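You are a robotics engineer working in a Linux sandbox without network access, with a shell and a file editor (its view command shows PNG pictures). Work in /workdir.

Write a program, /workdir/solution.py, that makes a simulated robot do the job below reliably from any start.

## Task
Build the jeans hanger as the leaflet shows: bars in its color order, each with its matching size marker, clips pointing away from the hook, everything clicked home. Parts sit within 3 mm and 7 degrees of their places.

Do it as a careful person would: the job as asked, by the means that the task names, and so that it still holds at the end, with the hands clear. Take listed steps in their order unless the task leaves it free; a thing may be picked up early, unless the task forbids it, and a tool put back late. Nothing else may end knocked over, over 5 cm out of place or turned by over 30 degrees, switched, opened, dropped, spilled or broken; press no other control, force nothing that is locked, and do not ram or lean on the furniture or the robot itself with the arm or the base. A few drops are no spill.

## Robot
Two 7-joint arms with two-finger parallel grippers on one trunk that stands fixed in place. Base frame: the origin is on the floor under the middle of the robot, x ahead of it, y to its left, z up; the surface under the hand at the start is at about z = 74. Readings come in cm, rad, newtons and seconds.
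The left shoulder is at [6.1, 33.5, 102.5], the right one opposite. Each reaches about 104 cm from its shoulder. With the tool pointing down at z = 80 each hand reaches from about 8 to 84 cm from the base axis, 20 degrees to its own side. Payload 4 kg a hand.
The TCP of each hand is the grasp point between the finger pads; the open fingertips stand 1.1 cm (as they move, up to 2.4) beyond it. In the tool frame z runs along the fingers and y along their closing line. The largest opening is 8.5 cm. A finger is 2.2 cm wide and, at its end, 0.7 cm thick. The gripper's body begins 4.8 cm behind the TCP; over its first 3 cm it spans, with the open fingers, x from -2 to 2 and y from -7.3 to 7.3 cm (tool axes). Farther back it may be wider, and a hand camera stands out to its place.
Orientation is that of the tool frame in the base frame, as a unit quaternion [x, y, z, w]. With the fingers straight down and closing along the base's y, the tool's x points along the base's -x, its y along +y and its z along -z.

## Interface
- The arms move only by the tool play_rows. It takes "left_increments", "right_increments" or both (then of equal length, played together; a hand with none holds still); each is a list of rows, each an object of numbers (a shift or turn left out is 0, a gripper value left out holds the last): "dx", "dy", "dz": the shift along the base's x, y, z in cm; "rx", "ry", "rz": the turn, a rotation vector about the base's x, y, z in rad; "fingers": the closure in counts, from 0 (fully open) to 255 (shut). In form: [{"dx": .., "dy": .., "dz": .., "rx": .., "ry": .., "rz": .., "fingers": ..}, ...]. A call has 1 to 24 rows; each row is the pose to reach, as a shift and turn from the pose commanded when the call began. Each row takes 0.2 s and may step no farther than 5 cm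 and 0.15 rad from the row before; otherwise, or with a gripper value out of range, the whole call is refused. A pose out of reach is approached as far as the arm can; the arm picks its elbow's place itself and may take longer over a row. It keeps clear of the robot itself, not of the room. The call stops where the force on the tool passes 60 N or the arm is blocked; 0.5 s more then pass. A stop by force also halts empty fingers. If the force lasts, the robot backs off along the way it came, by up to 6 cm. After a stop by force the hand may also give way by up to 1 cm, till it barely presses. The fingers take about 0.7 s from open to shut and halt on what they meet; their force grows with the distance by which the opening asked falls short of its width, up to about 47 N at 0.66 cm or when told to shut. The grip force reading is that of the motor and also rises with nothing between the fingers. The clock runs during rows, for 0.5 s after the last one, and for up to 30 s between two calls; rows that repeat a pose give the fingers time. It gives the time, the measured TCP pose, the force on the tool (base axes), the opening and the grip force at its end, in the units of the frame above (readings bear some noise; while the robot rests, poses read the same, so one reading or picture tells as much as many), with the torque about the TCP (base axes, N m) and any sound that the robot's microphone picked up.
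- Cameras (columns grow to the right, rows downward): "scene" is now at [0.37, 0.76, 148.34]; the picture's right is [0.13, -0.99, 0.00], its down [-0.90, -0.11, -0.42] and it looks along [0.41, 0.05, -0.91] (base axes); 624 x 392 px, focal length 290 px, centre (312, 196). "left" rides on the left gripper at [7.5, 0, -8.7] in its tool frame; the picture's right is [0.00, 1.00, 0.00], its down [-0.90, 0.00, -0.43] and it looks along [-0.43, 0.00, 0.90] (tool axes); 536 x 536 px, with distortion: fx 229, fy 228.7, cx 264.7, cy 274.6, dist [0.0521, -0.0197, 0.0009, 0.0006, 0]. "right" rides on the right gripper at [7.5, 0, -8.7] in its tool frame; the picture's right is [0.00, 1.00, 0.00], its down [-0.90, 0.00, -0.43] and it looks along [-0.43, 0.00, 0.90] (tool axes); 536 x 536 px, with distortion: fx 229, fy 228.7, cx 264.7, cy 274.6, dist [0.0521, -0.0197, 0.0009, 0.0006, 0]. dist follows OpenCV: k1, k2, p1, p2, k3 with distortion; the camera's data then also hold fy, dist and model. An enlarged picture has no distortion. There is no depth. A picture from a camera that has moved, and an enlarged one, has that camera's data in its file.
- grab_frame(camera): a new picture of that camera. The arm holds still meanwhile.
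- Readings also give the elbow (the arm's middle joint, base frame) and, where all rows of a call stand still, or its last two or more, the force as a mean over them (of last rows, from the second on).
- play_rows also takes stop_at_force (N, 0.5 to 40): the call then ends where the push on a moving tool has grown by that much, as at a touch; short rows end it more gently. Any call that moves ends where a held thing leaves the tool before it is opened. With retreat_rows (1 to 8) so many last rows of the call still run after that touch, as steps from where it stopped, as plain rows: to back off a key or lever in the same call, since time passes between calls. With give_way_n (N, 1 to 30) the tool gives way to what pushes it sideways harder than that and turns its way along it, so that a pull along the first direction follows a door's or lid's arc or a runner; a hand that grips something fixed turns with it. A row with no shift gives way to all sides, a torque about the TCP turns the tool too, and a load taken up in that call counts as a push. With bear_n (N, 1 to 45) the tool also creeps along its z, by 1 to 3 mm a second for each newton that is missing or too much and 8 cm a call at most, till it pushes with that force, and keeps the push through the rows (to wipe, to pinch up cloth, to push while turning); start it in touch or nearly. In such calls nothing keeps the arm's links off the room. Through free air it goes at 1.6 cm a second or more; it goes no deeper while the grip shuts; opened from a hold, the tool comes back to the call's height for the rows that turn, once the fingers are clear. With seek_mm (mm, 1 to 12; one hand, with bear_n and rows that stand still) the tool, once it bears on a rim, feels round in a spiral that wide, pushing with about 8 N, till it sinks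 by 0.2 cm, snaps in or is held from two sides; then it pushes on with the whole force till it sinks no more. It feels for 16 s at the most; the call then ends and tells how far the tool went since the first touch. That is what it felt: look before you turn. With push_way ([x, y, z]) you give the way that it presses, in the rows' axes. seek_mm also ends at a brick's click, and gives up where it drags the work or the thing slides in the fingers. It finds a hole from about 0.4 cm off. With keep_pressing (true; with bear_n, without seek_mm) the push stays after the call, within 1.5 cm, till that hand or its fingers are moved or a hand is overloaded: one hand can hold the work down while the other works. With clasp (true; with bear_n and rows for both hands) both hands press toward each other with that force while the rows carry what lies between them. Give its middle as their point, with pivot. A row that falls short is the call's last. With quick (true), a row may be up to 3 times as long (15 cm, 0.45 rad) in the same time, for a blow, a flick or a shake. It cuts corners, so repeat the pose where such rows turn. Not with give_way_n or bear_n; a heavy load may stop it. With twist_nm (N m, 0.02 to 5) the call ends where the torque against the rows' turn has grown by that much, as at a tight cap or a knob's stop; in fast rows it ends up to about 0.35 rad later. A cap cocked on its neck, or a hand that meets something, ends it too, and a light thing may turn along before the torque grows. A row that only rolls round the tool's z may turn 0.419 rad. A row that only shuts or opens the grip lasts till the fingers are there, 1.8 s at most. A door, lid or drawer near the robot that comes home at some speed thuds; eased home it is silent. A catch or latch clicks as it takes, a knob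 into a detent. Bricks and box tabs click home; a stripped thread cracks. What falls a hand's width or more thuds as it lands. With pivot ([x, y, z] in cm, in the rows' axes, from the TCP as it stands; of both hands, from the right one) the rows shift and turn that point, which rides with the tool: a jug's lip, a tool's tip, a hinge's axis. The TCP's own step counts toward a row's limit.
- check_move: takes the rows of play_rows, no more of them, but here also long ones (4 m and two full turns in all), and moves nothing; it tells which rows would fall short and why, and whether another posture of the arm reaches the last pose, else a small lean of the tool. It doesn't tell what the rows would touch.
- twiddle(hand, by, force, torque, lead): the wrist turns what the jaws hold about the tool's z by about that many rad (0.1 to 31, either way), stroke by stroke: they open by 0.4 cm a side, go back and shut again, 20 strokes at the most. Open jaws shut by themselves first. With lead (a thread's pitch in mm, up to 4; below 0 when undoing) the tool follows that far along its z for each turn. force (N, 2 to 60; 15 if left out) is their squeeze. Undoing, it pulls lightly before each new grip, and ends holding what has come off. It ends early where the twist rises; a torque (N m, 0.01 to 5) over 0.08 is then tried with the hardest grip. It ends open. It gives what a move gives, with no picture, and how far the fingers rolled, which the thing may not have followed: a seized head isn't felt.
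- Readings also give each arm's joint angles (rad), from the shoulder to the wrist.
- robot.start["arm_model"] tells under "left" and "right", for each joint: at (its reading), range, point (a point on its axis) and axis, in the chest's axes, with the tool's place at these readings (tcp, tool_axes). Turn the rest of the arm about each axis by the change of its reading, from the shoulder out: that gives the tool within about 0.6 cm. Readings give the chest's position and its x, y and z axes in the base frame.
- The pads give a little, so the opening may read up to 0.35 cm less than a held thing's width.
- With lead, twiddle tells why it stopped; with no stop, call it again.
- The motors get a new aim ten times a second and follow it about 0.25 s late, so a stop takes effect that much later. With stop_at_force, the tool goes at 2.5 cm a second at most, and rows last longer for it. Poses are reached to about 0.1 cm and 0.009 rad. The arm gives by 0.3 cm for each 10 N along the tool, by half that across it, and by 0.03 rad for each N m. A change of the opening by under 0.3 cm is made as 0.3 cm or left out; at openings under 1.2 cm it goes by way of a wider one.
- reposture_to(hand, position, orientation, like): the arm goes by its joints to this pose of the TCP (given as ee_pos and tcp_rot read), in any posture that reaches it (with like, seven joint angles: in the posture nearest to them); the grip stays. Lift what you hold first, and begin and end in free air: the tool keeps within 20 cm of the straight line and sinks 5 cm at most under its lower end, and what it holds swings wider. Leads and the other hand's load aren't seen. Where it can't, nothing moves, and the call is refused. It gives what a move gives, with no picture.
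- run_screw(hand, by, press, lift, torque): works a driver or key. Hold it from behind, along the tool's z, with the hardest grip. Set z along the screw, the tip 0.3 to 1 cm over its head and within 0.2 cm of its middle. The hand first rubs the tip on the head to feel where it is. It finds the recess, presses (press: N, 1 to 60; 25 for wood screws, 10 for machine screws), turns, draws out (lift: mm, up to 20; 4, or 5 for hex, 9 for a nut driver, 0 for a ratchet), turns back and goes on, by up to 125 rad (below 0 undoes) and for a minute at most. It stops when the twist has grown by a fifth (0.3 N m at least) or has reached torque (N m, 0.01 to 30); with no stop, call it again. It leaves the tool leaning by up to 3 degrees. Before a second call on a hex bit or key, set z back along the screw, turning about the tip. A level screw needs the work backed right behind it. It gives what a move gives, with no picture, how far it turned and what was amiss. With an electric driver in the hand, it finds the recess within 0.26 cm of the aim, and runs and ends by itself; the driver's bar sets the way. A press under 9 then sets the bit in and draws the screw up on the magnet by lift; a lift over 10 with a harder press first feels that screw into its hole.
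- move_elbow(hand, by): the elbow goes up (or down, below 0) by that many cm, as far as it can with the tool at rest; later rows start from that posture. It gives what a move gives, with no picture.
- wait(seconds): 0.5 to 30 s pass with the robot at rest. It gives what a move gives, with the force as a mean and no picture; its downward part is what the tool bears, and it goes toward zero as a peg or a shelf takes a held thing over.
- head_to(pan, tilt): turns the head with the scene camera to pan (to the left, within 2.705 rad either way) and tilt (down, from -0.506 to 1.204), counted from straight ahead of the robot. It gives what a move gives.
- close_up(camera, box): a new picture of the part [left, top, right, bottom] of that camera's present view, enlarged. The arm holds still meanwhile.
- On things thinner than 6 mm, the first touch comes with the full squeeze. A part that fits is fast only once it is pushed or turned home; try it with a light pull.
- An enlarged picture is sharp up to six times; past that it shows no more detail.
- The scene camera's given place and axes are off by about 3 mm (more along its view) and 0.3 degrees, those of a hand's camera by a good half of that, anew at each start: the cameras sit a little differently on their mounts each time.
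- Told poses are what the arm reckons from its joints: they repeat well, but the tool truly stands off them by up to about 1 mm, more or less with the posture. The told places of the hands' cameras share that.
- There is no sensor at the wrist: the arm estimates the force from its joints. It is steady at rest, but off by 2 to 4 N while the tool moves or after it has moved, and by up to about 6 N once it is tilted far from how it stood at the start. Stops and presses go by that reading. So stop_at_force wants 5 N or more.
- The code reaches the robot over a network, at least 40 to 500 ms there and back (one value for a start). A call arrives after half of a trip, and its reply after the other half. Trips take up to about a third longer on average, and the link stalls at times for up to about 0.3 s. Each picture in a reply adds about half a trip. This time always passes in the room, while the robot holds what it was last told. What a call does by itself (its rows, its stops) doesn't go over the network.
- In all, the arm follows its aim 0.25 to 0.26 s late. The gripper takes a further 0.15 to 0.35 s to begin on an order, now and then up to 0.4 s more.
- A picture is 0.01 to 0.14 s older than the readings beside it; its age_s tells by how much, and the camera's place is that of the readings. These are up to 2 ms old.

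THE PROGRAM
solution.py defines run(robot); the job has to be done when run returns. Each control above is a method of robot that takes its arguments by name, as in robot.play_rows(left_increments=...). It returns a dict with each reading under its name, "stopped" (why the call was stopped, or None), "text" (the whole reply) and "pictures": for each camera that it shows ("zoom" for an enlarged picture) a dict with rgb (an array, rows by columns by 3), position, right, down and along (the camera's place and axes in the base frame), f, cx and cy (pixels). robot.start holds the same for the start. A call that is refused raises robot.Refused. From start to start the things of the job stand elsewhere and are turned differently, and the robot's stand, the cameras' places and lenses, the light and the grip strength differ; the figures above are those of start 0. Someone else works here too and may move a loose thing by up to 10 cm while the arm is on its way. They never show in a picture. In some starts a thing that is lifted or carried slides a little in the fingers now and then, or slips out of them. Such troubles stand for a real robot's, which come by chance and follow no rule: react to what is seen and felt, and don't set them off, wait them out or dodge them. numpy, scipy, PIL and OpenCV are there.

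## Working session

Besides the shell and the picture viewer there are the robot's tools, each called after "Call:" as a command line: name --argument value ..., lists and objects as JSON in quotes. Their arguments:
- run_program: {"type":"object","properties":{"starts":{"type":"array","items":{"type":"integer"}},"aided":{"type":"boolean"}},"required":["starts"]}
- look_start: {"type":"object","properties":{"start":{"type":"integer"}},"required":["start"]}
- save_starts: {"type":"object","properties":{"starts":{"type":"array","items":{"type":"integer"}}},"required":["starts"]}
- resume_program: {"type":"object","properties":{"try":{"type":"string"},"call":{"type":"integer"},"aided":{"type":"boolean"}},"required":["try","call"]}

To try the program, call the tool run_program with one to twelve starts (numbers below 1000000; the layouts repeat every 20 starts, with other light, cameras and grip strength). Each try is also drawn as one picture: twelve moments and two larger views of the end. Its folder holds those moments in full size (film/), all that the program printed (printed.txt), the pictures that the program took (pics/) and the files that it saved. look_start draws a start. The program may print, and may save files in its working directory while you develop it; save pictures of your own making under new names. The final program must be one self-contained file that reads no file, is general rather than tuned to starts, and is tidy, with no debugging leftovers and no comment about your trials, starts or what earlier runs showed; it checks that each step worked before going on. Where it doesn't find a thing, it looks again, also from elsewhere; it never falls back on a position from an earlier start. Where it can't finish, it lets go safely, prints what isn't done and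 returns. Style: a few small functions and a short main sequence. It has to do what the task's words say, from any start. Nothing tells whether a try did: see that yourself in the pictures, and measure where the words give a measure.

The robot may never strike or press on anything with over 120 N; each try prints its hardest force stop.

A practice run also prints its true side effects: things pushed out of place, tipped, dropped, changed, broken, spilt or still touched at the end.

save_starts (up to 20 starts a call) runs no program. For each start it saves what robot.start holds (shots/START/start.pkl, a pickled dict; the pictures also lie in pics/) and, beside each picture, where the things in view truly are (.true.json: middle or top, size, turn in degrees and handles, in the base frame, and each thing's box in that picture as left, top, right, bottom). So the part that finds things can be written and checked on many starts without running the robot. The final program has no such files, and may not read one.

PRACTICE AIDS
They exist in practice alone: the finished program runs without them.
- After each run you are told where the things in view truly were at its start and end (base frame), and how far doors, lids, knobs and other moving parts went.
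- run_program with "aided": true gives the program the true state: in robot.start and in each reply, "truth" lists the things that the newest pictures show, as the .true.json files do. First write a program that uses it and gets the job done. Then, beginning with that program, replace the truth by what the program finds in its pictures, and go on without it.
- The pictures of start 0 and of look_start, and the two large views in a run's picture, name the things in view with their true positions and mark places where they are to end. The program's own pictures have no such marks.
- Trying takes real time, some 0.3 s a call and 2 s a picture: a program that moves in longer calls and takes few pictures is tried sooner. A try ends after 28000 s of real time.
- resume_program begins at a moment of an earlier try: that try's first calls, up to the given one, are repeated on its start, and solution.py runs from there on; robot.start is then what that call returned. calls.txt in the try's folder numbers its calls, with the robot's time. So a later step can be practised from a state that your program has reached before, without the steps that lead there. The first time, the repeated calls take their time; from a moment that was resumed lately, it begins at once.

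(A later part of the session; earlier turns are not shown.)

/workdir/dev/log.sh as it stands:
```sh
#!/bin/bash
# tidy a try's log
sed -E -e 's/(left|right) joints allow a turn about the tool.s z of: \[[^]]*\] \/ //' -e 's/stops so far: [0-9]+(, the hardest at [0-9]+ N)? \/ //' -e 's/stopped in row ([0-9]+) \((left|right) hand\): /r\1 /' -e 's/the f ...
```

```bash
cd /workdir; for s in 58 46 45 57; do echo "== $s"; dev/log.sh 024_start$s | grep -E 'DROP|FOUND|found|search .* bar|Looking|look .* bar' | head -14 | cut -c1-170; done; for s in 47 49 51; do echo "== $s"; dev/log.sh 024_start$s | grep -E 'DROP|FOUND|found|search .* hook|Looking|look |held|height|push|frame' | head -24 | cut -c1-170; done
```

```text
== 58
[101 192s] look pink bar 1.70 [45.1 44.46 74.61 -0. 0. 89.82] err [-0. -0.04 0.01] yaw -0 tilt 0/0
[136 242s] look teal bar 1.81 [45.09 53.48 74.6 -0. -0. 89.76] err [-0.01 -0.02 -0. ] yaw -0 tilt 0/0
[177 299s] look yellow bar 1.71 [45.13 39.94 74.63 -0. -0. 89.74] err [ 0.03 -0.06 0.03] yaw -0 tilt 0/0
[185 311s] DROP yellow bar [48.15 18.95 82.1 ] in frame [-9.63 3.25 7.4 ]
[188 315s] Looking again: the yellow bar slipped out of the fingers.
[207 324s] found yellow bar [-10.07 -1.56 0.7 ] err [-1.61 0.35 -1.51] yaw -0 tilt 0/0
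[211 362s] look purple bar 1.77 [45.1 48.84 74.62 -0. 0. 90.14] err [-0. -0.16 0.02] yaw 0 tilt 0/0
[219 375s] DROP purple bar [48.39 4.34 81.81] in frame [4.98 3.21 7.11]
[222 380s] Looking again: the purple bar slipped out of the fingers.
[241 389s] found yellow bar [-10.06 -1.41 0.72] err [-1.46 0.34 -1.49] yaw -0 tilt 0/0
[241 389s] found purple bar [4.97 1. 0.7 ] err [ 0.87 0.03 -1.51] yaw 0 tilt 0/0
[245 428s] look purple bar 1.51 [45.07 4.25 75.36 -0. -0. 90.83] err [-0.23 -0.05 -0.84] yaw -0 tilt 0/0
[259 450s] look purple bar 1.74 [ 43.23 44.92 74.34 0. -0. 112.64] err [-0.27 -0.18 -0.26] yaw -0 tilt 0/0
[282 485s] Looking again: no yellow bar can be taken.
== 46
[102 187s] look pink bar 1.71 [50.17 39.42 74.68 -0. -0. 90.3 ] err [ 0.07 -0.08 0.08] yaw 0 tilt 0/0
[128 224s] look teal bar 1.81 [50.1 48.39 74.65 -0. 0. 90.3 ] err [ 0. -0.11 0.05] yaw 0 tilt 0/0
[136 236s] Looking again: the teal bar slipped out of the fingers.
[160 282s] look teal bar 1.72 [50.21 38.19 74.59 -0. -0. 90.35] err [ 0.01 -0.11 -0.01] yaw 0 tilt 0/0
[186 318s] look yellow bar 1.69 [50.2 34.83 74.7 1.26 4.14 90.27] err [ 0.12 -0.12 0.1 ] yaw 0 tilt 4/0
[194 330s] DROP yellow bar [53.43 15.66 82.12] in frame [-11.41 3.36 7.44]
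[197 334s] Looking again: the yellow bar slipped out of the fingers.
[216 343s] found yellow bar [-11.56 0.96 0.72] err [ 0.96 0.37 -1.5 ] yaw -0 tilt 0/0
[220 380s] look purple bar 1.71 [49.96 43.89 74.35 -0. -0. 90.33] err [-0.14 -0.11 -0.25] yaw 0 tilt 0/0
[243 415s] Looking again: no yellow bar can be taken.
[261 425s] found yellow bar [-11.55 0.97 0.72] err [ 0.97 0.33 -1.5 ] yaw -0 tilt 0/0
[261 425s] Looking again: no yellow bar can be taken.
[277 425s] found yellow bar [-11.55 0.97 0.72] err [ 0.96 0.34 -1.5 ] yaw -0 tilt 0/0
[277 425s] Looking again: no yellow bar can be taken.
== 45
[88 160s] look pink bar 1.66 [45.88 39.5 74.62 -0. -0. 89.3 ] err [ 0.08 -0.1 0.02] yaw 0 tilt 0/0
[128 207s] look teal bar 1.75 [45.98 48.56 74.58 1.57 -3. 89.26] err [ 0.1 -0.08 -0.02] yaw 0 tilt 3/0
[154 241s] look yellow bar 1.72 [45.87 34.92 74.66 1.55 4.3 89.38] err [ 0.09 -0.13 0.05] yaw 0 tilt 5/0
[162 251s] DROP yellow bar [48.9 18.94 82.21] in frame [-14.72 3.39 7.57]
[165 255s] Looking again: the yellow bar slipped out of the fingers.
[171 264s] search yellow bar 0.51 [46.61 13.48 75.34] 0.83
[189 299s] search yellow bar 0.33 [49.58 14.33 75.34] 1.14
[190 299s] search yellow bar 0.13 [ 51.27 -43.36 75.34] 0.35
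[191 299s] search yellow bar 0.13 [ 42.36 -48.45 75.34] 0.55
[191 299s] found yellow bar [-10.52 2.69 0.46] err [ 2.72 1.25 -2. ] yaw -1 tilt 0/45
[196 322s] look yellow bar 0.88 [46.24 13.53 73.75 -0. 0. 90.7 ] err [ 0.84 -0.07 -2.65] yaw -0 tilt 0/45
[196 322s] Looking again: the yellow bar isn't where it was.
[202 332s] search yellow bar 0.51 [46.61 13.48 75.34] 0.83
[220 367s] search yellow bar 0.34 [49.58 14.33 75.34] 0.75
== 57
[107 197s] look pink bar 1.66 [48.36 34.69 74.63 0. -0. 92.28] err [ 0.06 -0.01 0.03] yaw 0 tilt 0/0
[115 209s] DROP pink bar [52.73 12.71 81.8 ] in frame [-13.39 2.73 7.13]
[118 213s] Looking again: the pink bar slipped out of the fingers.
[144 223s] found pink bar [-12.31 0.12 0.71] err [ 0.95 0.39 -1.52] yaw -57 tilt 0/90
[148 272s] look teal bar 1.71 [50.14 43.51 74.56 -0. -0. 90.09] err [ 0.04 0.01 -0.04] yaw 0 tilt 0/0
[174 309s] look yellow bar 1.71 [50.16 30.01 74.66 -0. -0. 90.1 ] err [0.06 0.01 0.06] yaw 0 tilt 0/0
[200 347s] look purple bar 1.74 [50.18 38.99 74.67 0. -0. 90.16] err [ 0.08 -0.01 0.07] yaw 0 tilt 0/0
[242 404s] Looking again: no pink bar can be taken.
[265 414s] found pink bar [-12.29 0.1 0.71] err [ 1. 0.33 -1.52] yaw 3 tilt 0/90
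[265 414s] Looking again: no pink bar can be taken.
[286 414s] found pink bar [-12.29 0.1 0.71] err [ 1. 0.33 -1.52] yaw 3 tilt 0/90
[286 414s] Looking again: no pink bar can be taken.
[307 414s] found pink bar [-12.29 0.1 0.71] err [ 1. 0.33 -1.52] yaw 3 tilt 0/90
[307 414s] Looking again: no pink bar can be taken.
== 47
[6 8s] frame 0.98 [ 49.68 -0.49 73.99 -0.25 -0.17 -89.67] err [-0.41 0.21 -0.61] yaw 0 tilt 0/0
[19 28s] frame 0.92 [ 50.17 -0.61 74.69 0.02 0.05 -90.15] err [0.07 0.09 0.09] yaw -0 tilt 0/0
[33 63s] frame 0.93 [ 49.95 -0.61 74.54 -0.08 -0.02 -89.67] err [-0.15 0.09 -0.06] yaw 0 tilt 0/0
[37 79s] frame 0.96 [ 49.68 -0.5 74.01 -0.26 -0.16 -89.66] err [-0.42 0.2 -0.59] yaw 0 tilt 0/0
[41 79s] frame 0.98 [ 49.92 -0.61 74.67 -0.09 -0.07 -89.7 ] err [-0.18 0.09 0.07] yaw 0 tilt 0/0
[63 120s] look black hook 1.64 [ 39.64 17.1 74.5 -0. 0. -90.91] err [ 0.07 -0.01 -0.05] yaw -1 tilt 0/0
[70 129s] DROP black hook [49.82 14.68 82.17] in frame [-15.29 -0.02 7.55]
[73 133s] Looking again: the black hook slipped out of the fingers.
[77 143s] frame 0.97 [ 49.92 -0.61 74.67 -0.09 -0.06 -89.71] err [-0.18 0.09 0.07] yaw 0 tilt 0/0
[95 143s] search black hook 0.29 [49.01 17.52 75.67] 0.46
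[96 143s] search black hook 0.28 [56.92 52.78 75.67] 0.42
[97 143s] search black hook 0.28 [68.78 58.39 75.67] 0.64
[98 143s] search black hook 0.23 [53.95 57.4 75.67] 0.40
[99 143s] search black hook 0.23 [ 65.49 -41.14 75.67] 0.46
[100 143s] search black hook 0.22 [ 66.15 -48.39 75.67] 0.52
[104 181s] search black hook 0.55 [51.32 12.58 75.67] 0.21
[105 181s] search black hook 0.29 [ 67.8 -40.48 75.67] 0.51
[106 181s] search black hook 0.23 [ 65.82 -49.05 75.67] 0.29
[107 181s] search black hook 0.23 [ 66.48 -44.43 75.67] 0.49
[108 181s] search black hook 0.20 [ 66.48 -52.67 75.67] 0.49
[109 181s] search black hook 0.20 [68.78 13.24 75.67] 0.44
[113 189s] search black hook 0.54 [51.32 12.91 75.67] 0.72
[114 189s] search black hook 0.19 [ 44.4 -41.8 75.67] 0.66
[115 189s] search black hook 0.16 [ 32.86 -28.28 75.67] 0.66
== 49
[6 9s] frame 0.98 [ 45.06 -0.47 74.75 0.11 0.03 -90.27] err [-0.04 0.13 0.15] yaw -0 tilt 0/0
[19 30s] frame 0.91 [ 45.14 -0.64 74.65 -0.01 -0.01 -90.01] err [ 0.04 -0.03 0.05] yaw -0 tilt 0/0
[33 65s] frame 0.95 [ 45.13 -0.61 74.75 0.02 -0.01 -90.1 ] err [ 0.03 -0.01 0.15] yaw -0 tilt 0/0
[37 81s] frame 0.98 [ 45.06 -0.47 74.75 0.1 0.03 -90.26] err [-0.04 0.13 0.15] yaw -0 tilt 0/0
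[41 81s] frame 0.98 [ 45.13 -0.62 74.69 0.03 0.04 -90.09] err [ 0.03 -0.02 0.09] yaw -0 tilt 0/0
[63 119s] look black hook 1.65 [38.49 23.85 74.54 -0. 0. -4.61] err [ 0. -0.06 -0.01] yaw -1 tilt 0/0
[70 128s] DROP black hook [41.3 19.97 82.83] in frame [-20.58 -3.86 8.13]
[73 131s] Looking again: the black hook slipped out of the fingers.
[77 140s] frame 0.98 [ 45.13 -0.62 74.69 0.04 0.03 -90.09] err [ 0.03 -0.02 0.09] yaw -0 tilt 0/0
[95 140s] found black hook [-21.06 -6.51 1.05] err [0.21 0.01 0.05] yaw -1 tilt 0/0
[99 174s] look black hook 1.68 [ 41.01 19.08 74.61 0. 0. -50.3 ] err [ 0.06 -0.03 0.06] yaw -0 tilt 0/0
[106 182s] DROP black hook [42.4 17.6 82.98] in frame [-18.21 -2.76 8.28]
[109 186s] Looking again: the black hook slipped out of the fingers.
[113 195s] frame 0.98 [ 45.13 -0.62 74.69 0.03 0.03 -90.1 ] err [ 0.02 -0.02 0.09] yaw -0 tilt 0/0
[131 195s] search black hook 0.41 [38.14 14.56 75.75] 1.18
[132 195s] search black hook 0.31 [51.98 53.11 75.75] 0.43
[133 195s] search black hook 0.24 [49.67 57.73 75.75] 0.43
[134 195s] search black hook 0.22 [ 62.52 -39.82 75.75] 0.39
[135 195s] search black hook 0.21 [ 63.51 -38.83 75.75] 0.34
[136 195s] search black hook 0.20 [51.32 58.06 75.75] 0.38
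[136 195s] found black hook [-13.6 -3.64 1.05] err [ 0.37 -7.98 0.05] yaw -180 tilt 0/0
[140 232s] look black hook 1.59 [40.31 15.41 74.65 -0. -0. 90.15] err [ 0.26 -8.18 0.1 ] yaw -180 tilt 0/0
[156 267s] held hook 0.95 [ 0.04 -0.05 -0.05 0.31 0.28 0.04] err [-0.33 8.19 0.06] yaw -180 tilt 1/0 gap 2.21
[164 276s] height hook 0.60 off [ 0.01 -0. ] turn [-0.27 0.45 -0.33] f 2
== 51
[6 8s] frame 0.91 [ 50.01 8.75 74.93 0.04 -0.19 -90.1 ] err [-0.09 -0.55 0.33] yaw -0 tilt 0/0
[19 33s] frame 0.80 [ 50.05 9.37 74.66 -0.06 0.11 -90. ] err [-0.05 0.07 0.06] yaw -0 tilt 0/0
[33 74s] frame 0.96 [ 50.05 9.37 74.68 -0.03 -0.07 -89.96] err [-0.05 0.07 0.08] yaw 0 tilt 0/0
[37 92s] frame 0.91 [ 50.01 8.75 74.93 0.04 -0.19 -90.1 ] err [-0.09 -0.55 0.33] yaw -0 tilt 0/0
[41 92s] frame 0.94 [ 50.05 9.36 74.68 0.02 -0.09 -89.99] err [-0.05 0.06 0.08] yaw 0 tilt 0/0
[63 138s] look black hook 1.42 [ 52.27 32.8 74.64 0. 0. 170.94] err [-0.17 0.01 0.09] yaw -1 tilt 0/0
[70 150s] DROP black hook [51.95 31.55 83.33] in frame [-22.19 1.91 8.66]
[73 154s] Looking again: the black hook slipped out of the fingers.
[77 163s] frame 0.94 [ 50.05 9.36 74.68 0.02 -0.08 -89.99] err [-0.05 0.06 0.08] yaw 0 tilt 0/0
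[95 163s] found black hook [-23.07 4.46 1.03] err [-0.09 0.07 0. ] yaw 0 tilt 0/0
[99 204s] look black hook 1.37 [ 51.87 31.31 74.62 0. 0. -178.43] err [-0.15 0.06 0.07] yaw -1 tilt 0/0
[106 217s] DROP black hook [50.18 25.21 82.31] in frame [-15.85 0.13 7.64]
[109 221s] Looking again: the black hook slipped out of the fingers.
[113 232s] frame 0.91 [ 50.05 9.36 74.68 0.02 -0.08 -89.99] err [-0.05 0.06 0.08] yaw 0 tilt 0/0
[136 232s] search black hook 0.37 [52.31 28.07 75.72] 0.79
[137 232s] search black hook 0.27 [56.59 63. 75.72] 0.43
[138 232s] search black hook 0.21 [ 66.48 -32.57 75.72] 0.62
[139 232s] search black hook 0.18 [57.58 60.69 75.72] 0.46
[140 232s] search black hook 0.18 [ 66.48 -41.14 75.72] 0.51
[141 232s] search black hook 0.18 [ 63.84 -33.23 75.72] 0.42
[145 290s] search black hook 0.49 [51.32 23.12 75.72] 0.88
[146 290s] search black hook 0.22 [ 67.8 -30.92 75.72] 0.36
[147 290s] search black hook 0.21 [ 65.82 -51.68 75.72] 0.29
[148 290s] search black hook 0.16 [ 65.49 -33.89 75.72] 0.34
```

```bash
cd /workdir && for s in 43 40 41 52 55; do echo "== $s"; dev/log.sh 024_start$s | grep -E 'DROP|FOUND|found|Looking again: (the f|no|the [a-z ]* isn)' | awk '!/found/ || (/err/ && !seen[$4 $5 substr($6,1,4) substr($7,1,3)]++)' | cut -c1-140 | head -44; done
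```

```text
== 43
[322 516s] Looking again: the fingers met something beside the black clip.
[360 593s] DROP black clip [45.58 8.83 82.29] in frame [0.28 5.28 7.63]
[391 608s] found black clip [24.43 -7.64 0.98] err [-0.03 -0.01 0.04] yaw -0 tilt 90/90
[391 608s] found black clip [-4.66 4.63 0.98] err [ 0.1 -0.02 0.04] yaw -0 tilt 90/90
[402 674s] DROP black clip [ 50.35 -18.62 82.05] in frame [27.65 10.49 7.39]
[434 691s] found black clip [23.37 12.37 1.17] err [-0.1 0.03 0.23] yaw 1 tilt 163/164
[532 932s] DROP black clip [ 34.92 -14.21 81.95] in frame [23.46 -5.2 7.29]
[551 945s] found black clip [19.93 -7.3 1. ] err [0.05 0.01 0.06] yaw 0 tilt 164/164
[551 945s] found black clip [ 35.21 -11.4 0.98] err [ 0.01 -0. 0.04] yaw -0 tilt 90/90
[577 1018s] DROP black clip [35.69 5.22 81.68] in frame [ 4.08 -4.5 7.02]
[596 1032s] found black clip [ 5.4 -4.83 1.93] err [ 0.14 0.01 -0.22] yaw -1 tilt 100/101
[623 1109s] DROP black clip [ 42.45 -16.98 82.13] in frame [26.17 2.6 7.47]
[642 1123s] found black clip [26.25 2.34 1.19] err [-0.01 0.05 0.05] yaw -0 tilt 0/0
[711 1263s] DROP black clip [ 50.43 -22.68 82.34] in frame [31.67 10.76 7.68]
[729 1278s] found black clip [30.37 12.32 0.98] err [ 0.02 -0.02 0.04] yaw 0 tilt 90/90
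[729 1278s] found black clip [32.52 -6.58 1.02] err [-0.02 0.04 0.08] yaw 0 tilt 163/164
[729 1278s] found black clip [ 5.22 -4.82 1.92] err [ 0.1 0.01 -0.22] yaw 0 tilt 100/100
[756 1347s] DROP black clip [ 44.84 -16. 82.03] in frame [24.97 5.05 7.37]
[774 1360s] found black clip [25.11 5.02 1.19] err [ 0.01 -0.03 0.05] yaw 0 tilt 0/0
[813 1455s] DROP black clip [ 51.92 -21.98 82.01] in frame [30.78 12.33 7.35]
[831 1472s] found black clip [29.49 12.42 0.98] err [-0.04 0.03 0.04] yaw 0 tilt 90/90
[882 1585s] DROP black clip [37.32 2.84 82.97] in frame [ 6.31 -2.68 8.31]
[899 1601s] found black clip [13.51 -2.28 1.79] err [ 0.33 -0.05 -0.55] yaw 8 tilt 100/94
[1064 1942s] DROP black clip [ 33.12 -19.94 82.15] in frame [29.09 -6.43 7.49]
[1078 1956s] found black clip [29.29 -6.42 1.18] err [-0.02 0.01 0.04] yaw -0 tilt 0/0
[1142 2066s] DROP teal marker [40.33 2.11 82.11] in frame [6.78 0.31 7.45]
[1154 2080s] found teal marker [ 5.48 -5.42 1.14] err [0.04 0.06 0.1 ] yaw 60 tilt 90/90
[1202 2161s] Looking again: no teal marker can be taken.
[1208 2171s] Looking again: no teal marker can be taken.
[1212 2171s] Looking again: no teal marker can be taken.
[1216 2171s] Looking again: no teal marker can be taken.
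[1220 2171s] Looking again: no teal marker can be taken.
[1224 2171s] Looking again: no teal marker can be taken.
== 40
[234 335s] DROP black clip [ 37.96 -17.09 82.15] in frame [21.11 -7.26 7.39]
[255 348s] found black clip [17.4 -6.67 2.9 ] err [-0.01 -0.05 0.15] yaw -37 tilt 90/90
[266 393s] DROP black clip [36.72 9.52 81.68] in frame [-5.46 -8.47 6.92]
[294 406s] found black clip [25.52 -6.19 1.2 ] err [ 0.02 -0.07 0.16] yaw -0 tilt 0/0
[294 406s] found black clip [-5.5 -8.4 1.48] err [ 0.19 0.07 -0.06] yaw -1 tilt 0/0
[305 465s] DROP black clip [36.73 9.47 82.83] in frame [-5.4 -8.46 8.07]
[331 477s] found black clip [-2.75 -2.87 1.93] err [ 0.11 -0.03 -0.01] yaw -0 tilt 91/92
[331 477s] found black clip [29.09 19.12 0.26] err [ 0.34 -0.29 -0.29] yaw 0 tilt 96/95
[331 477s] found black clip [41.78 6.23 0.25] err [ 0.08 -0.21 0.01] yaw -0 tilt 90/90
[342 531s] DROP black clip [ 38.88 -21.49 82.36] in frame [25.52 -6.15 7.6 ]
[380 594s] DROP black clip [37.98 -7.8 82.04] in frame [11.83 -7.12 7.28]
[407 608s] found black clip [18.66 -5.52 1.33] err [ 0.23 -0.17 -0.31] yaw -1 tilt 170/168
[407 608s] found black clip [12.47 -5.44 2.11] err [ 0.1 -0.08 -0.03] yaw -1 tilt 24/23
[407 608s] found black clip [42.13 6.57 0.25] err [ 0.08 -0.21 0. ] yaw -0 tilt 90/90
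[439 714s] DROP black clip [ 48.04 -28.89 82.39] in frame [33.25 3.3 7.63]
== 41
[141 215s] Looking again: the fingers met something beside the pink bar.
[200 333s] DROP yellow bar [53.6 3.23 81.69] in frame [1.46 3.1 7.07]
[223 345s] found yellow bar [3.81 0.93 0.71] err [ 0.98 0.08 -1.38] yaw -0 tilt 0/180
[270 425s] Looking again: the fingers missed the yellow bar.
[289 435s] found yellow bar [3.76 1.17 0.71] err [ 1.21 0.05 -1.37] yaw -0 tilt 0/180
[453 744s] DROP black clip [ 44.33 -25.35 82.18] in frame [30.05 -5.86 7.56]
[471 758s] found black clip [27.72 4.79 0.98] err [-0.03 -0.03 -0. ] yaw -0 tilt 90/90
[483 797s] DROP black clip [ 58.4 -26.8 82.29] in frame [31.47 8.13 7.67]
[502 812s] found black clip [28.28 8.79 0.98] err [-0.03 -0.01 -0.01] yaw 0 tilt 90/90
[531 882s] DROP black clip [41.9 -4.73 81.62] in frame [ 9.47 -8.46 7. ]
[549 895s] found black clip [34.07 -1.99 0.99] err [-0.04 0.04 0. ] yaw -0 tilt 90/90
[549 895s] found black clip [11.86 -4.25 0.98] err [-0. 0.07 -0. ] yaw -0 tilt 90/90
[634 1075s] DROP black clip [ 59.1 -22.55 82.06] in frame [27.24 8.81 7.44]
[651 1090s] found black clip [37.65 12.86 0.98] err [-0.05 0.02 -0.01] yaw -0 tilt 90/90
[651 1090s] found black clip [41.84 4.03 0.46] err [ 0.2 -0.22 -0.33] yaw 0 tilt 92/93
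[702 1180s] DROP black clip [ 54.7 -11.91 81.82] in frame [16.55 4.43 7.2 ]
[718 1193s] found black clip [23.57 7.81 0.99] err [0.02 0.04 0. ] yaw -0 tilt 90/90
[718 1193s] found black clip [41.66 4.11 0.45] err [ 0.2 -0.22 -0.33] yaw 0 tilt 92/93
[786 1338s] found black clip [23.58 8.22 0.99] err [-0.03 -0.03 0. ] yaw 0 tilt 90/90
[786 1338s] found black clip [41.29 3.5 1.27] err [-0.37 0.19 0.49] yaw 1 tilt 92/93
[798 1375s] DROP black clip [ 53.31 -36.69 81.98] in frame [41.27 3.18 7.36]
[814 1390s] found black clip [43.33 5.6 0.37] err [ 0.01 -0.06 -0.01] yaw -1 tilt 90/90
[932 1613s] DROP black clip [ 59.05 -27.33 81.91] in frame [31.8 8.91 7.29]
[945 1627s] found black clip [31.55 8.49 0.99] err [-0. -0.01 0. ] yaw 0 tilt 90/90
[1026 1773s] DROP teal marker [ 45.47 -26.67 82.43] in frame [31.3 -4.71 7.81]
[1037 1785s] found teal marker [31.93 -7.51 0.99] err [-0.02 -0. 0.01] yaw -0 tilt 90/90
[1048 1813s] DROP teal marker [ 41.89 -25.46 82.48] in frame [30.09 -8.41 7.86]
[1059 1826s] found teal marker [30.13 -8.18 1.09] err [-0.08 0. 0.01] yaw 0 tilt 0/0
[1118 1909s] DROP purple marker [ 38.83 -31.26 82.58] in frame [ 35.8 -11.46 7.96]
[1138 1947s] DROP purple marker [ 43. -31.61 82.48] in frame [36.22 -7.25 7.86]
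== 52
[102 186s] Looking again: the fingers met something beside the pink bar.
[302 530s] DROP black clip [ 58.65 -24.44 82.22] in frame [33.62 13.77 7.56]
[321 546s] found black clip [25.37 -3.56 0.99] err [-0.04 0.12 0.05] yaw -0 tilt 90/90
[333 599s] DROP black clip [ 38.95 -29.33 82.1 ] in frame [38.03 -5.19 7.44]
[352 615s] found black clip [35.74 -6.96 1.37] err [-0.2 0.27 0.43] yaw -1 tilt 165/164
[408 747s] DROP black clip [ 51.04 -17.45 82.21] in frame [25.98 6.71 7.55]
[426 762s] found black clip [27.99 7.68 1.03] err [-0.05 0.1 0.09] yaw -0 tilt 163/164
[451 833s] DROP black clip [ 42.62 -18.95 82.33] in frame [27.61 -1.55 7.67]
[469 849s] found black clip [24.7 -2.51 1. ] err [-0.03 0.17 0.05] yaw 0 tilt 90/90
[537 989s] DROP black clip [ 46.47 -28.13 82.33] in frame [36.69 2.22 7.67]
[555 1006s] found black clip [40.68 1.55 0.56] err [-0.17 0.16 0.22] yaw -1 tilt 165/164
[599 1123s] DROP black clip [52.88 14.02 81.6 ] in frame [-5.44 8.48 6.94]
[616 1138s] found black clip [-5.16 8.73 1.89] err [ 0.42 0.24 -0.45] yaw -1 tilt 88/24
[673 1278s] DROP black clip [ 54.99 -26.27 82.5 ] in frame [34.63 10.72 7.84]
[689 1293s] found black clip [28. 7.66 1.03] err [-0.05 0.11 0.09] yaw -0 tilt 163/164
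[689 1293s] found black clip [37.88 9.1 1.2 ] err [-0.07 0.13 0.06] yaw 0 tilt 0/0
[700 1333s] DROP black clip [ 53.24 -19.49 81.97] in frame [28.09 9.05 7.31]
[716 1347s] found black clip [23.74 10.52 0.99] err [-0.07 0.15 0.05] yaw 0 tilt 90/90
[716 1347s] found black clip [28.12 7.45 1.03] err [-0.06 0.1 0.09] yaw -0 tilt 163/164
[727 1388s] DROP black clip [ 53.07 -21.83 82.26] in frame [30.44 8.89 7.6 ]
[743 1402s] found black clip [28.01 7.28 1.03] err [-0.03 0.11 0.09] yaw -1 tilt 163/164
[743 1402s] found black clip [31.87 9.22 1. ] err [-0.01 0.14 0.05] yaw -0 tilt 90/90
[901 1679s] DROP pink marker [43.59 12.58 82.06] in frame [-4.06 -0.9 7.4 ]
[914 1694s] found pink marker [-4.15 -0.82 1.1 ] err [0.02 0.19 0.06] yaw -0 tilt 0/0
[925 1729s] DROP pink marker [48.19 18.21 82.93] in frame [-9.6 3.72 8.27]
[938 1743s] found pink marker [-10.41 4.82 0.99] err [0.1 0.12 0.05] yaw -1 tilt 90/90
[1055 1971s] DROP purple marker [44.47 -6.88 82.02] in frame [15.38 -0.04 7.36]
== 55
[110 173s] DROP pink bar [55.44 20.1 82.1 ] in frame [-20.72 5.39 7.36]
[134 185s] found pink bar [-20.74 2.31 0.7 ] err [ 0.54 0.37 -1.26] yaw 1 tilt 0/6
[255 373s] DROP black clip [41.47 4.61 81.72] in frame [-5.39 -8.43 6.98]
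[275 387s] found black clip [-5.13 -7.88 2.08] err [ 0.3 0.09 -0.48] yaw -1 tilt 31/32
[275 387s] found black clip [25.75 -0.09 1.2 ] err [0.12 0.08 0.13] yaw 0 tilt 0/0
[301 458s] DROP black clip [47.4 -7.59 82.06] in frame [ 7.03 -2.55 7.32]
[321 472s] found black clip [ 3.97 -3.03 2.9 ] err [0.02 0.07 0.14] yaw 7 tilt 90/90
[321 472s] found black clip [-17.17 -11.99 1.2 ] err [-0.08 0.03 0.13] yaw -0 tilt 0/0
[418 638s] DROP black clip [ 42.18 -20.16 81.82] in frame [19.56 -7.67 7.08]
[435 651s] found black clip [26.09 25.14 0.26] err [ 0.26 0.12 -0. ] yaw 0 tilt 90/90
[435 651s] found black clip [ 3.82 -2.96 2.9 ] err [0.03 0.08 0.14] yaw 19 tilt 90/90
[435 651s] found black clip [19.55 -7.83 1.2 ] err [0.08 0.04 0.14] yaw 1 tilt 0/0
[446 689s] DROP black clip [ 42.31 -20.97 82.76] in frame [20.26 -7.6 8.02]
[596 942s] DROP black clip [ 58.06 -19.92 82.19] in frame [19.19 8.2 7.45]
[611 955s] found black clip [19.25 8.33 1.2 ] err [0.09 0.12 0.13] yaw -0 tilt 0/0
[667 1062s] DROP black clip [ 60.48 -39.68 82.29] in frame [38.94 10.67 7.55]
[681 1077s] found black clip [25.93 25.4 0.26] err [ 0.26 0.13 -0. ] yaw 0 tilt 90/90
[681 1077s] found black clip [40.99 12.47 0.62] err [ 0.28 0. -0.05] yaw -0 tilt 68/68
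[747 1191s] DROP black clip [ 61.66 -40.26 82.94] in frame [39.44 12.1 8.2 ]
[760 1204s] found black clip [33.68 10.68 0.99] err [0.17 0.09 0.12] yaw -0 tilt 90/90
[870 1371s] DROP teal marker [ 54.09 -41.71 82.18] in frame [40.9 4.49 7.44]
[881 1385s] found teal marker [49.45 10.04 0.26] err [ 0.29 -0.02 -0. ] yaw 0 tilt 90/90
[906 1428s] DROP teal marker [ 59.45 -37.08 82.67] in frame [36.21 9.84 7.93]
[917 1441s] found teal marker [30.9 6.39 1.09] err [0.13 0.05 0.13] yaw 0 tilt 0/0
[954 1498s] DROP yellow marker [47.24 -8.24 82.12] in frame [ 7.45 -2.47 7.38]
```

```bash
cd /workdir && cat dev/mont.py; ls runs/024_start49 | grep -E 'd0(1[3-9]|2)' ; ls runs/024_start47/pics | grep -v json | sed -n '25,75p' | tr '\n' ' '; grep -n '' runs/024_start47/calls.txt | sed -n '70,105p' | cut -c1-120; cat runs/024_start47/pics/$(ls runs/024_start47/pics | grep json | sed -n 40p)
```

```text
import cv2,numpy as np,sys,glob
def mont(files,out,cols=3,size=None,gamma=1.0,label=True):
    ims=[]
    for f in files:
        im=cv2.imread(f) if isinstance(f,str) else f
        if size: im=cv2.resize(im,(size,int(size*im.shape[0]/im.shape[1])),interpolation=cv2.INTER_AREA)
        if gamma!=1: im=(255*(im/255.)**gamma).astype(np.uint8)
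        im=im.copy()
        if label and isinstance(f,str): cv2.putText(im,f.split('/')[-1][:-4],(4,16),0,0.5,(0,255,255),1)
        ims.append(im)
    h=max(i.shape[0] for i in ims); w=max(i.shape[1] for i in ims)
    rows=(len(ims)+cols-1)//cols
    M=np.zeros((rows*h,cols*w,3),np.uint8)
    for k,im in enumerate(ims):
        M[k//cols*h:k//cols*h+im.shape[0],k%cols*w:k%cols*w+im.shape[1]]=im
    cv2.imwrite(out,M)
if __name__=='__main__':
    import argparse
    a=argparse.ArgumentParser(); a.add_argument('out'); a.add_argument('files',nargs='+'); a.add_argument('-c',type=int,default=3); a.add_argument('-s',type=int); a.add_argument('-g',type=float,default=1.0)
    a=a.parse_args(); mont(a.files,a.out,a.c,a.s,a.g)
d0140_look.jpg
d0156_held.jpg
052_zoom.png 053_zoom.png 054_zoom.png 055_zoom.png 056_zoom.png 057_zoom.png 058_zoom.png 060_zoom.png 061_zoom.png 062_zoom.png 064_zoom.png 065_zoom.png 067_zoom.png 068_zoom.png 069_zoom.png 071_zoom.png 072_zoom.png 073_zoom.png 075_zoom.png 080_zoom.png 096_zoom.png 097_zoom.png 098_zoom.png 099_zoom.png 100_zoom.png 101_zoom.png 102_zoom.png 103_zoom.png 104_zoom.png 105_zoom.png 106_zoom.png 108_zoom.png 109_zoom.png 110_zoom.png 111_zoom.png 112_zoom.png 114_zoom.png 115_zoom.png 116_zoom.png 117_zoom.png 118_zoom.png 119_zoom.png 120_zoom.png 121_zoom.png 122_zoom.png 127_zoom.png 128_zoom.png 129_zoom.png 130_zoom.png 131_zoom.png 132_zoom.png 70:70 129.4 s play_rows
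71:71 130.6 s play_rows
72:72 131.4 s play_rows
73:73 132.6 s play_rows
74:74 136.0 s play_rows
75:75 142.8 s reposture_to
76:76 142.8 s close_up
77:77 143.2 s close_up
78:78 143.5 s close_up
79:79 143.9 s close_up
80:80 144.5 s close_up
81:81 145.1 s close_up
82:82 145.7 s close_up
83:83 146.5 s close_up
84:84 148.8 s close_up
85:85 149.9 s close_up
86:86 152.2 s close_up
87:87 154.6 s close_up
88:88 157.0 s close_up
89:89 158.1 s close_up
90:90 159.3 s close_up
91:91 161.5 s close_up
92:92 163.1 s close_up
93:93 164.6 s close_up
94:94 166.0 s close_up
95:95 167.5 s close_up
96:96 168.1 s close_up
97:97 168.7 s close_up
98:98 169.2 s close_up
99:99 169.8 s close_up
100:100 170.3 s close_up
101:101 180.6 s reposture_to
102:102 181.3 s play_rows
103:103 181.4 s close_up
104:104 181.7 s close_up
105:105 182.3 s close_up
{"position": [2.0, -0.0, 150.05], "right": [-0.0009, -1.0, 0.0], "down": [-0.7781, 0.0007, -0.6282], "along": [0.6282, -0.0005, -0.7781], "f": 1425.8, "cx": -402.0, "cy": -95.0, "age_s": 0.048}
```

```bash
cd /workdir && dev/log.sh 024_start41 | awk -F'[][ ]' '$2>=128 && $2<=142' | cut -c1-200; dev/log.sh 024_start52 | awk -F'[][ ]' '$2>=90 && $2<=103' | cut -c1-200;  dev/log.sh 024_start43 | awk -F'[][ ]' '$2>=280 && $2<=323' | cut -c1-200; dev/log.sh 023_start46 | awk -F'[][ ]' '$2>=60 && $2<=100' | cut -c1-200; dev/log.sh 023_start42 | awk -F'[][ ]' '$2>=420 && $2<=460' | cut -c1-200
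```

```text
[128 201s] pushing z 79.79 f 16 False
[129 202s] pushing z 79.78 f 20 False
[130 203s] pushing z 79.78 f 24 False
[131 204s] pushing z 79.77 f 28 False
[132 204s] pushing z 79.76 f 31 False
[133 205s] left {} z 79.66 f 34 gap 0.00 heard: snap
[133 205s] pushing z 79.66 f 34 True
[134 206s] SEATED black hook True
[137 210s] look pink bar 1.72 [50.78 39.91 74.61 -0. 0. 89.46] err [-0.02 0.01 0.01] yaw -1 tilt 0/0
[138 210s] TAKE pink bar left seat cost 0.0 w 1.2 o 2.4 0 0 [53.98 39.88 77.49] [53.81 11.85 78.3 ]
[141 215s] left {'stop_at_force': 8} z 78.18 f 0 gap 2.40 r7 touch
[141 215s] Looking again: the fingers met something beside the pink bar.
[90 171s] pushing z 79.81 f 22 False
[91 172s] pushing z 79.81 f 26 False
[92 173s] pushing z 79.80 f 31 False
[93 174s] pushing z 79.79 f 35 False
[94 175s] left {} z 79.68 f 36 gap 0.00 heard: snap
[94 175s] pushing z 79.68 f 36 True
[95 176s] SEATED black hook True
[98 180s] look pink bar 1.67 [45.19 44.42 74.63 -0. 0. 90.15] err [ 0.09 -0.08 0.03] yaw 0 tilt 0/0
[99 180s] TAKE pink bar left seat cost 0.0 w 1.2 o 2.4 0 0 [48.39 44.43 77.51] [48.35 16.55 78.34]
[102 186s] left {'stop_at_force': 8} z 78.44 f 2 gap 2.41 r7 touch
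[102 186s] Looking again: the fingers met something beside the pink bar.
[280 426s] TAKE black clip right stage cost 1.3 w 5.8 o 7.0 -24 58 [ 54.27 -18.8 77.24] [ 41.33 -18.1 77.28]
[286 440s] right {} z 82.31 f 2 gap 4.53 r13 the held thing left the tool; the commanded pose is now th
[287 443s] Looking again: the right arm was stopped on its way.
[291 454s] frame 0.90 [ 40.3 9.19 74.66 0.03 0.03 -90.91] err [-0. -0.01 0.06] yaw 0 tilt 0/0
[294 454s] search black clip 0.52 [ 21.33 -26.31 75.69] 1.22
[296 454s] search black clip 0.52 [ 21.33 -26.31 75.69] 1.23
[298 454s] search black clip 0.52 [ 21.33 -26.31 75.69] 1.22
[300 454s] search black clip 0.52 [ 21.33 -26.31 75.69] 1.21
[302 454s] search black clip 0.52 [ 21.33 -26.31 75.69] 1.23
[304 454s] search black clip 0.52 [ 21.33 -26.31 75.69] 1.22
[305 454s] search black clip 0.31 [49.34 63. 75.86] 0.51
[306 454s] search black clip 0.24 [ 57.91 -31.58 77.56] 0.51
[307 454s] search black clip 0.21 [ 52.97 -53. 75.66] 0.39
[308 454s] search black clip 0.21 [ 53.62 -33.89 75.86] 0.45
[309 454s] search black clip 0.23 [ 53.95 -40.15 75.66] 0.85
[312 454s] search yellow marker 0.69 [ 45.06 -44.76 75.76] 0.75
[318 510s] look black clip 1.67 [ 47.1 -13.72 75.58 90. -0. 173.35] err [-0.05 -0.03 -0.02] yaw 0 tilt 90/90
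[319 510s] TAKE black clip right stage cost 1.3 w 5.8 o 7.0 -24 58 [ 45.67 -11.31 77.21] [ 36.59 -28.14 77.28]
[322 516s] right {'stop_at_force': 8} z 78.26 f 2 gap 7.07 r7 touch
[322 516s] Looking again: the fingers met something beside the black clip.
[63 133s] look black hook 1.69 [ 39.58 22.12 74.49 -0. 0. -90.47] err [-0.03 0.01 -0.06] yaw -0 tilt 0/0
[64 133s] TAKE black hook left seat cost 0.1 w 2.2 o 3.4 0 0 [39.58 22.12 78.35] [50.16 19.63 78.94]
[69 143s] Looking again: the fingers missed the black hook.
[73 153s] frame 0.97 [ 50.17 4.38 74.7 -0.02 -0. -89.97] err [ 0.07 -0.02 0.1 ] yaw 0 tilt 0/0
[91 153s] search black hook 0.29 [57.58 57.73 75.73] 0.49
[96 194s] look black hook 1.74 [ 44.36 24.2 74.51 -0. 0. -88.56] err [ 0.02 -0.01 -0.04] yaw -1 tilt 0/0
[97 194s] TAKE black hook left seat cost 0.1 w 2.2 o 3.4 0 0 [44.36 24.2 78.37] [50.16 19.63 78.94]
[420 735s] right {'bear_n': 28, } z 77.60 f 27 gap 5.80 heard: snap
[420 735s] height clip 0.10 off [ 0.03 -0.01] turn [ 0.13 -0.28 0.24] f 27
[422 740s] SEATED black clip True
[426 748s] look black clip 1.75 [ 56.53 -35.3 75.64 90. 0. -74.91] err [ 0.02 -0.05 0.04] yaw 0 tilt 90/90
[427 748s] TAKE black clip right stage cost 3.8 w 5.8 o 7.0 -24 58 [ 54.82 -37.52 77.28] [ 54.08 -32.18 77.28]
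[432 760s] Looking again: the fingers missed the black clip.
[437 775s] frame 0.88 [ 55.49 -1.19 74.66 -0.01 -0.02 -89.59] err [0.09 0.11 0.06] yaw 0 tilt 0/0
[450 808s] look black clip 1.73 [ 65.25 -31.66 75.67 90. -0. -58. ] err [ 0.03 -0.04 0.07] yaw 0 tilt 90/90
[451 808s] TAKE black clip right stage cost 3.0 w 5.8 o 7.0 -24 58 [ 64.26 -34.28 77.3 ] [ 62.42 -32.18 77.28]
```

```bash
cd /workdir && dev/log.sh 024_start41 | awk -F'[][ ]' '$2>=142 && $2<=170' | grep look | cut -c1-200; dev/log.sh 024_start52 | awk -F'[][ ]' '$2>=103 && $2<=130' | grep look| cut -c1-200;  dev/log.sh 024_start43 | awk -F'[][ ]' '$2>=323 && $2<=355' | grep look | cut -c1-200; rm -f /tmp/m.png; python3 dev/mont.py /tmp/m.png runs/024_start49/d0140_look.jpg runs/024_start49/d0156_held.jpg runs/024_start45/d0196_look.jpg runs/024_start47/pics/096_zoom.png runs/024_start47/pics/105_zoom.png runs/024_start58/d0245_look.jpg -c 3 -s 520
```

```text
[166 272s] look teal bar 1.73 [50.86 48.95 74.54 -0. 0. 89.47] err [-0.04 0.05 -0.06] yaw -1 tilt 0/0
[128 235s] look pink bar 1.66 [47.67 46.12 74.62 -0. 0. 90.08] err [ 0.07 -0.08 0.02] yaw 0 tilt 0/0
[353 580s] look black clip 1.68 [ 40.96 -13.29 75.59 90. -0. 173.4 ] err [ 0.01 -0. -0.01] yaw 0 tilt 90/90
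```

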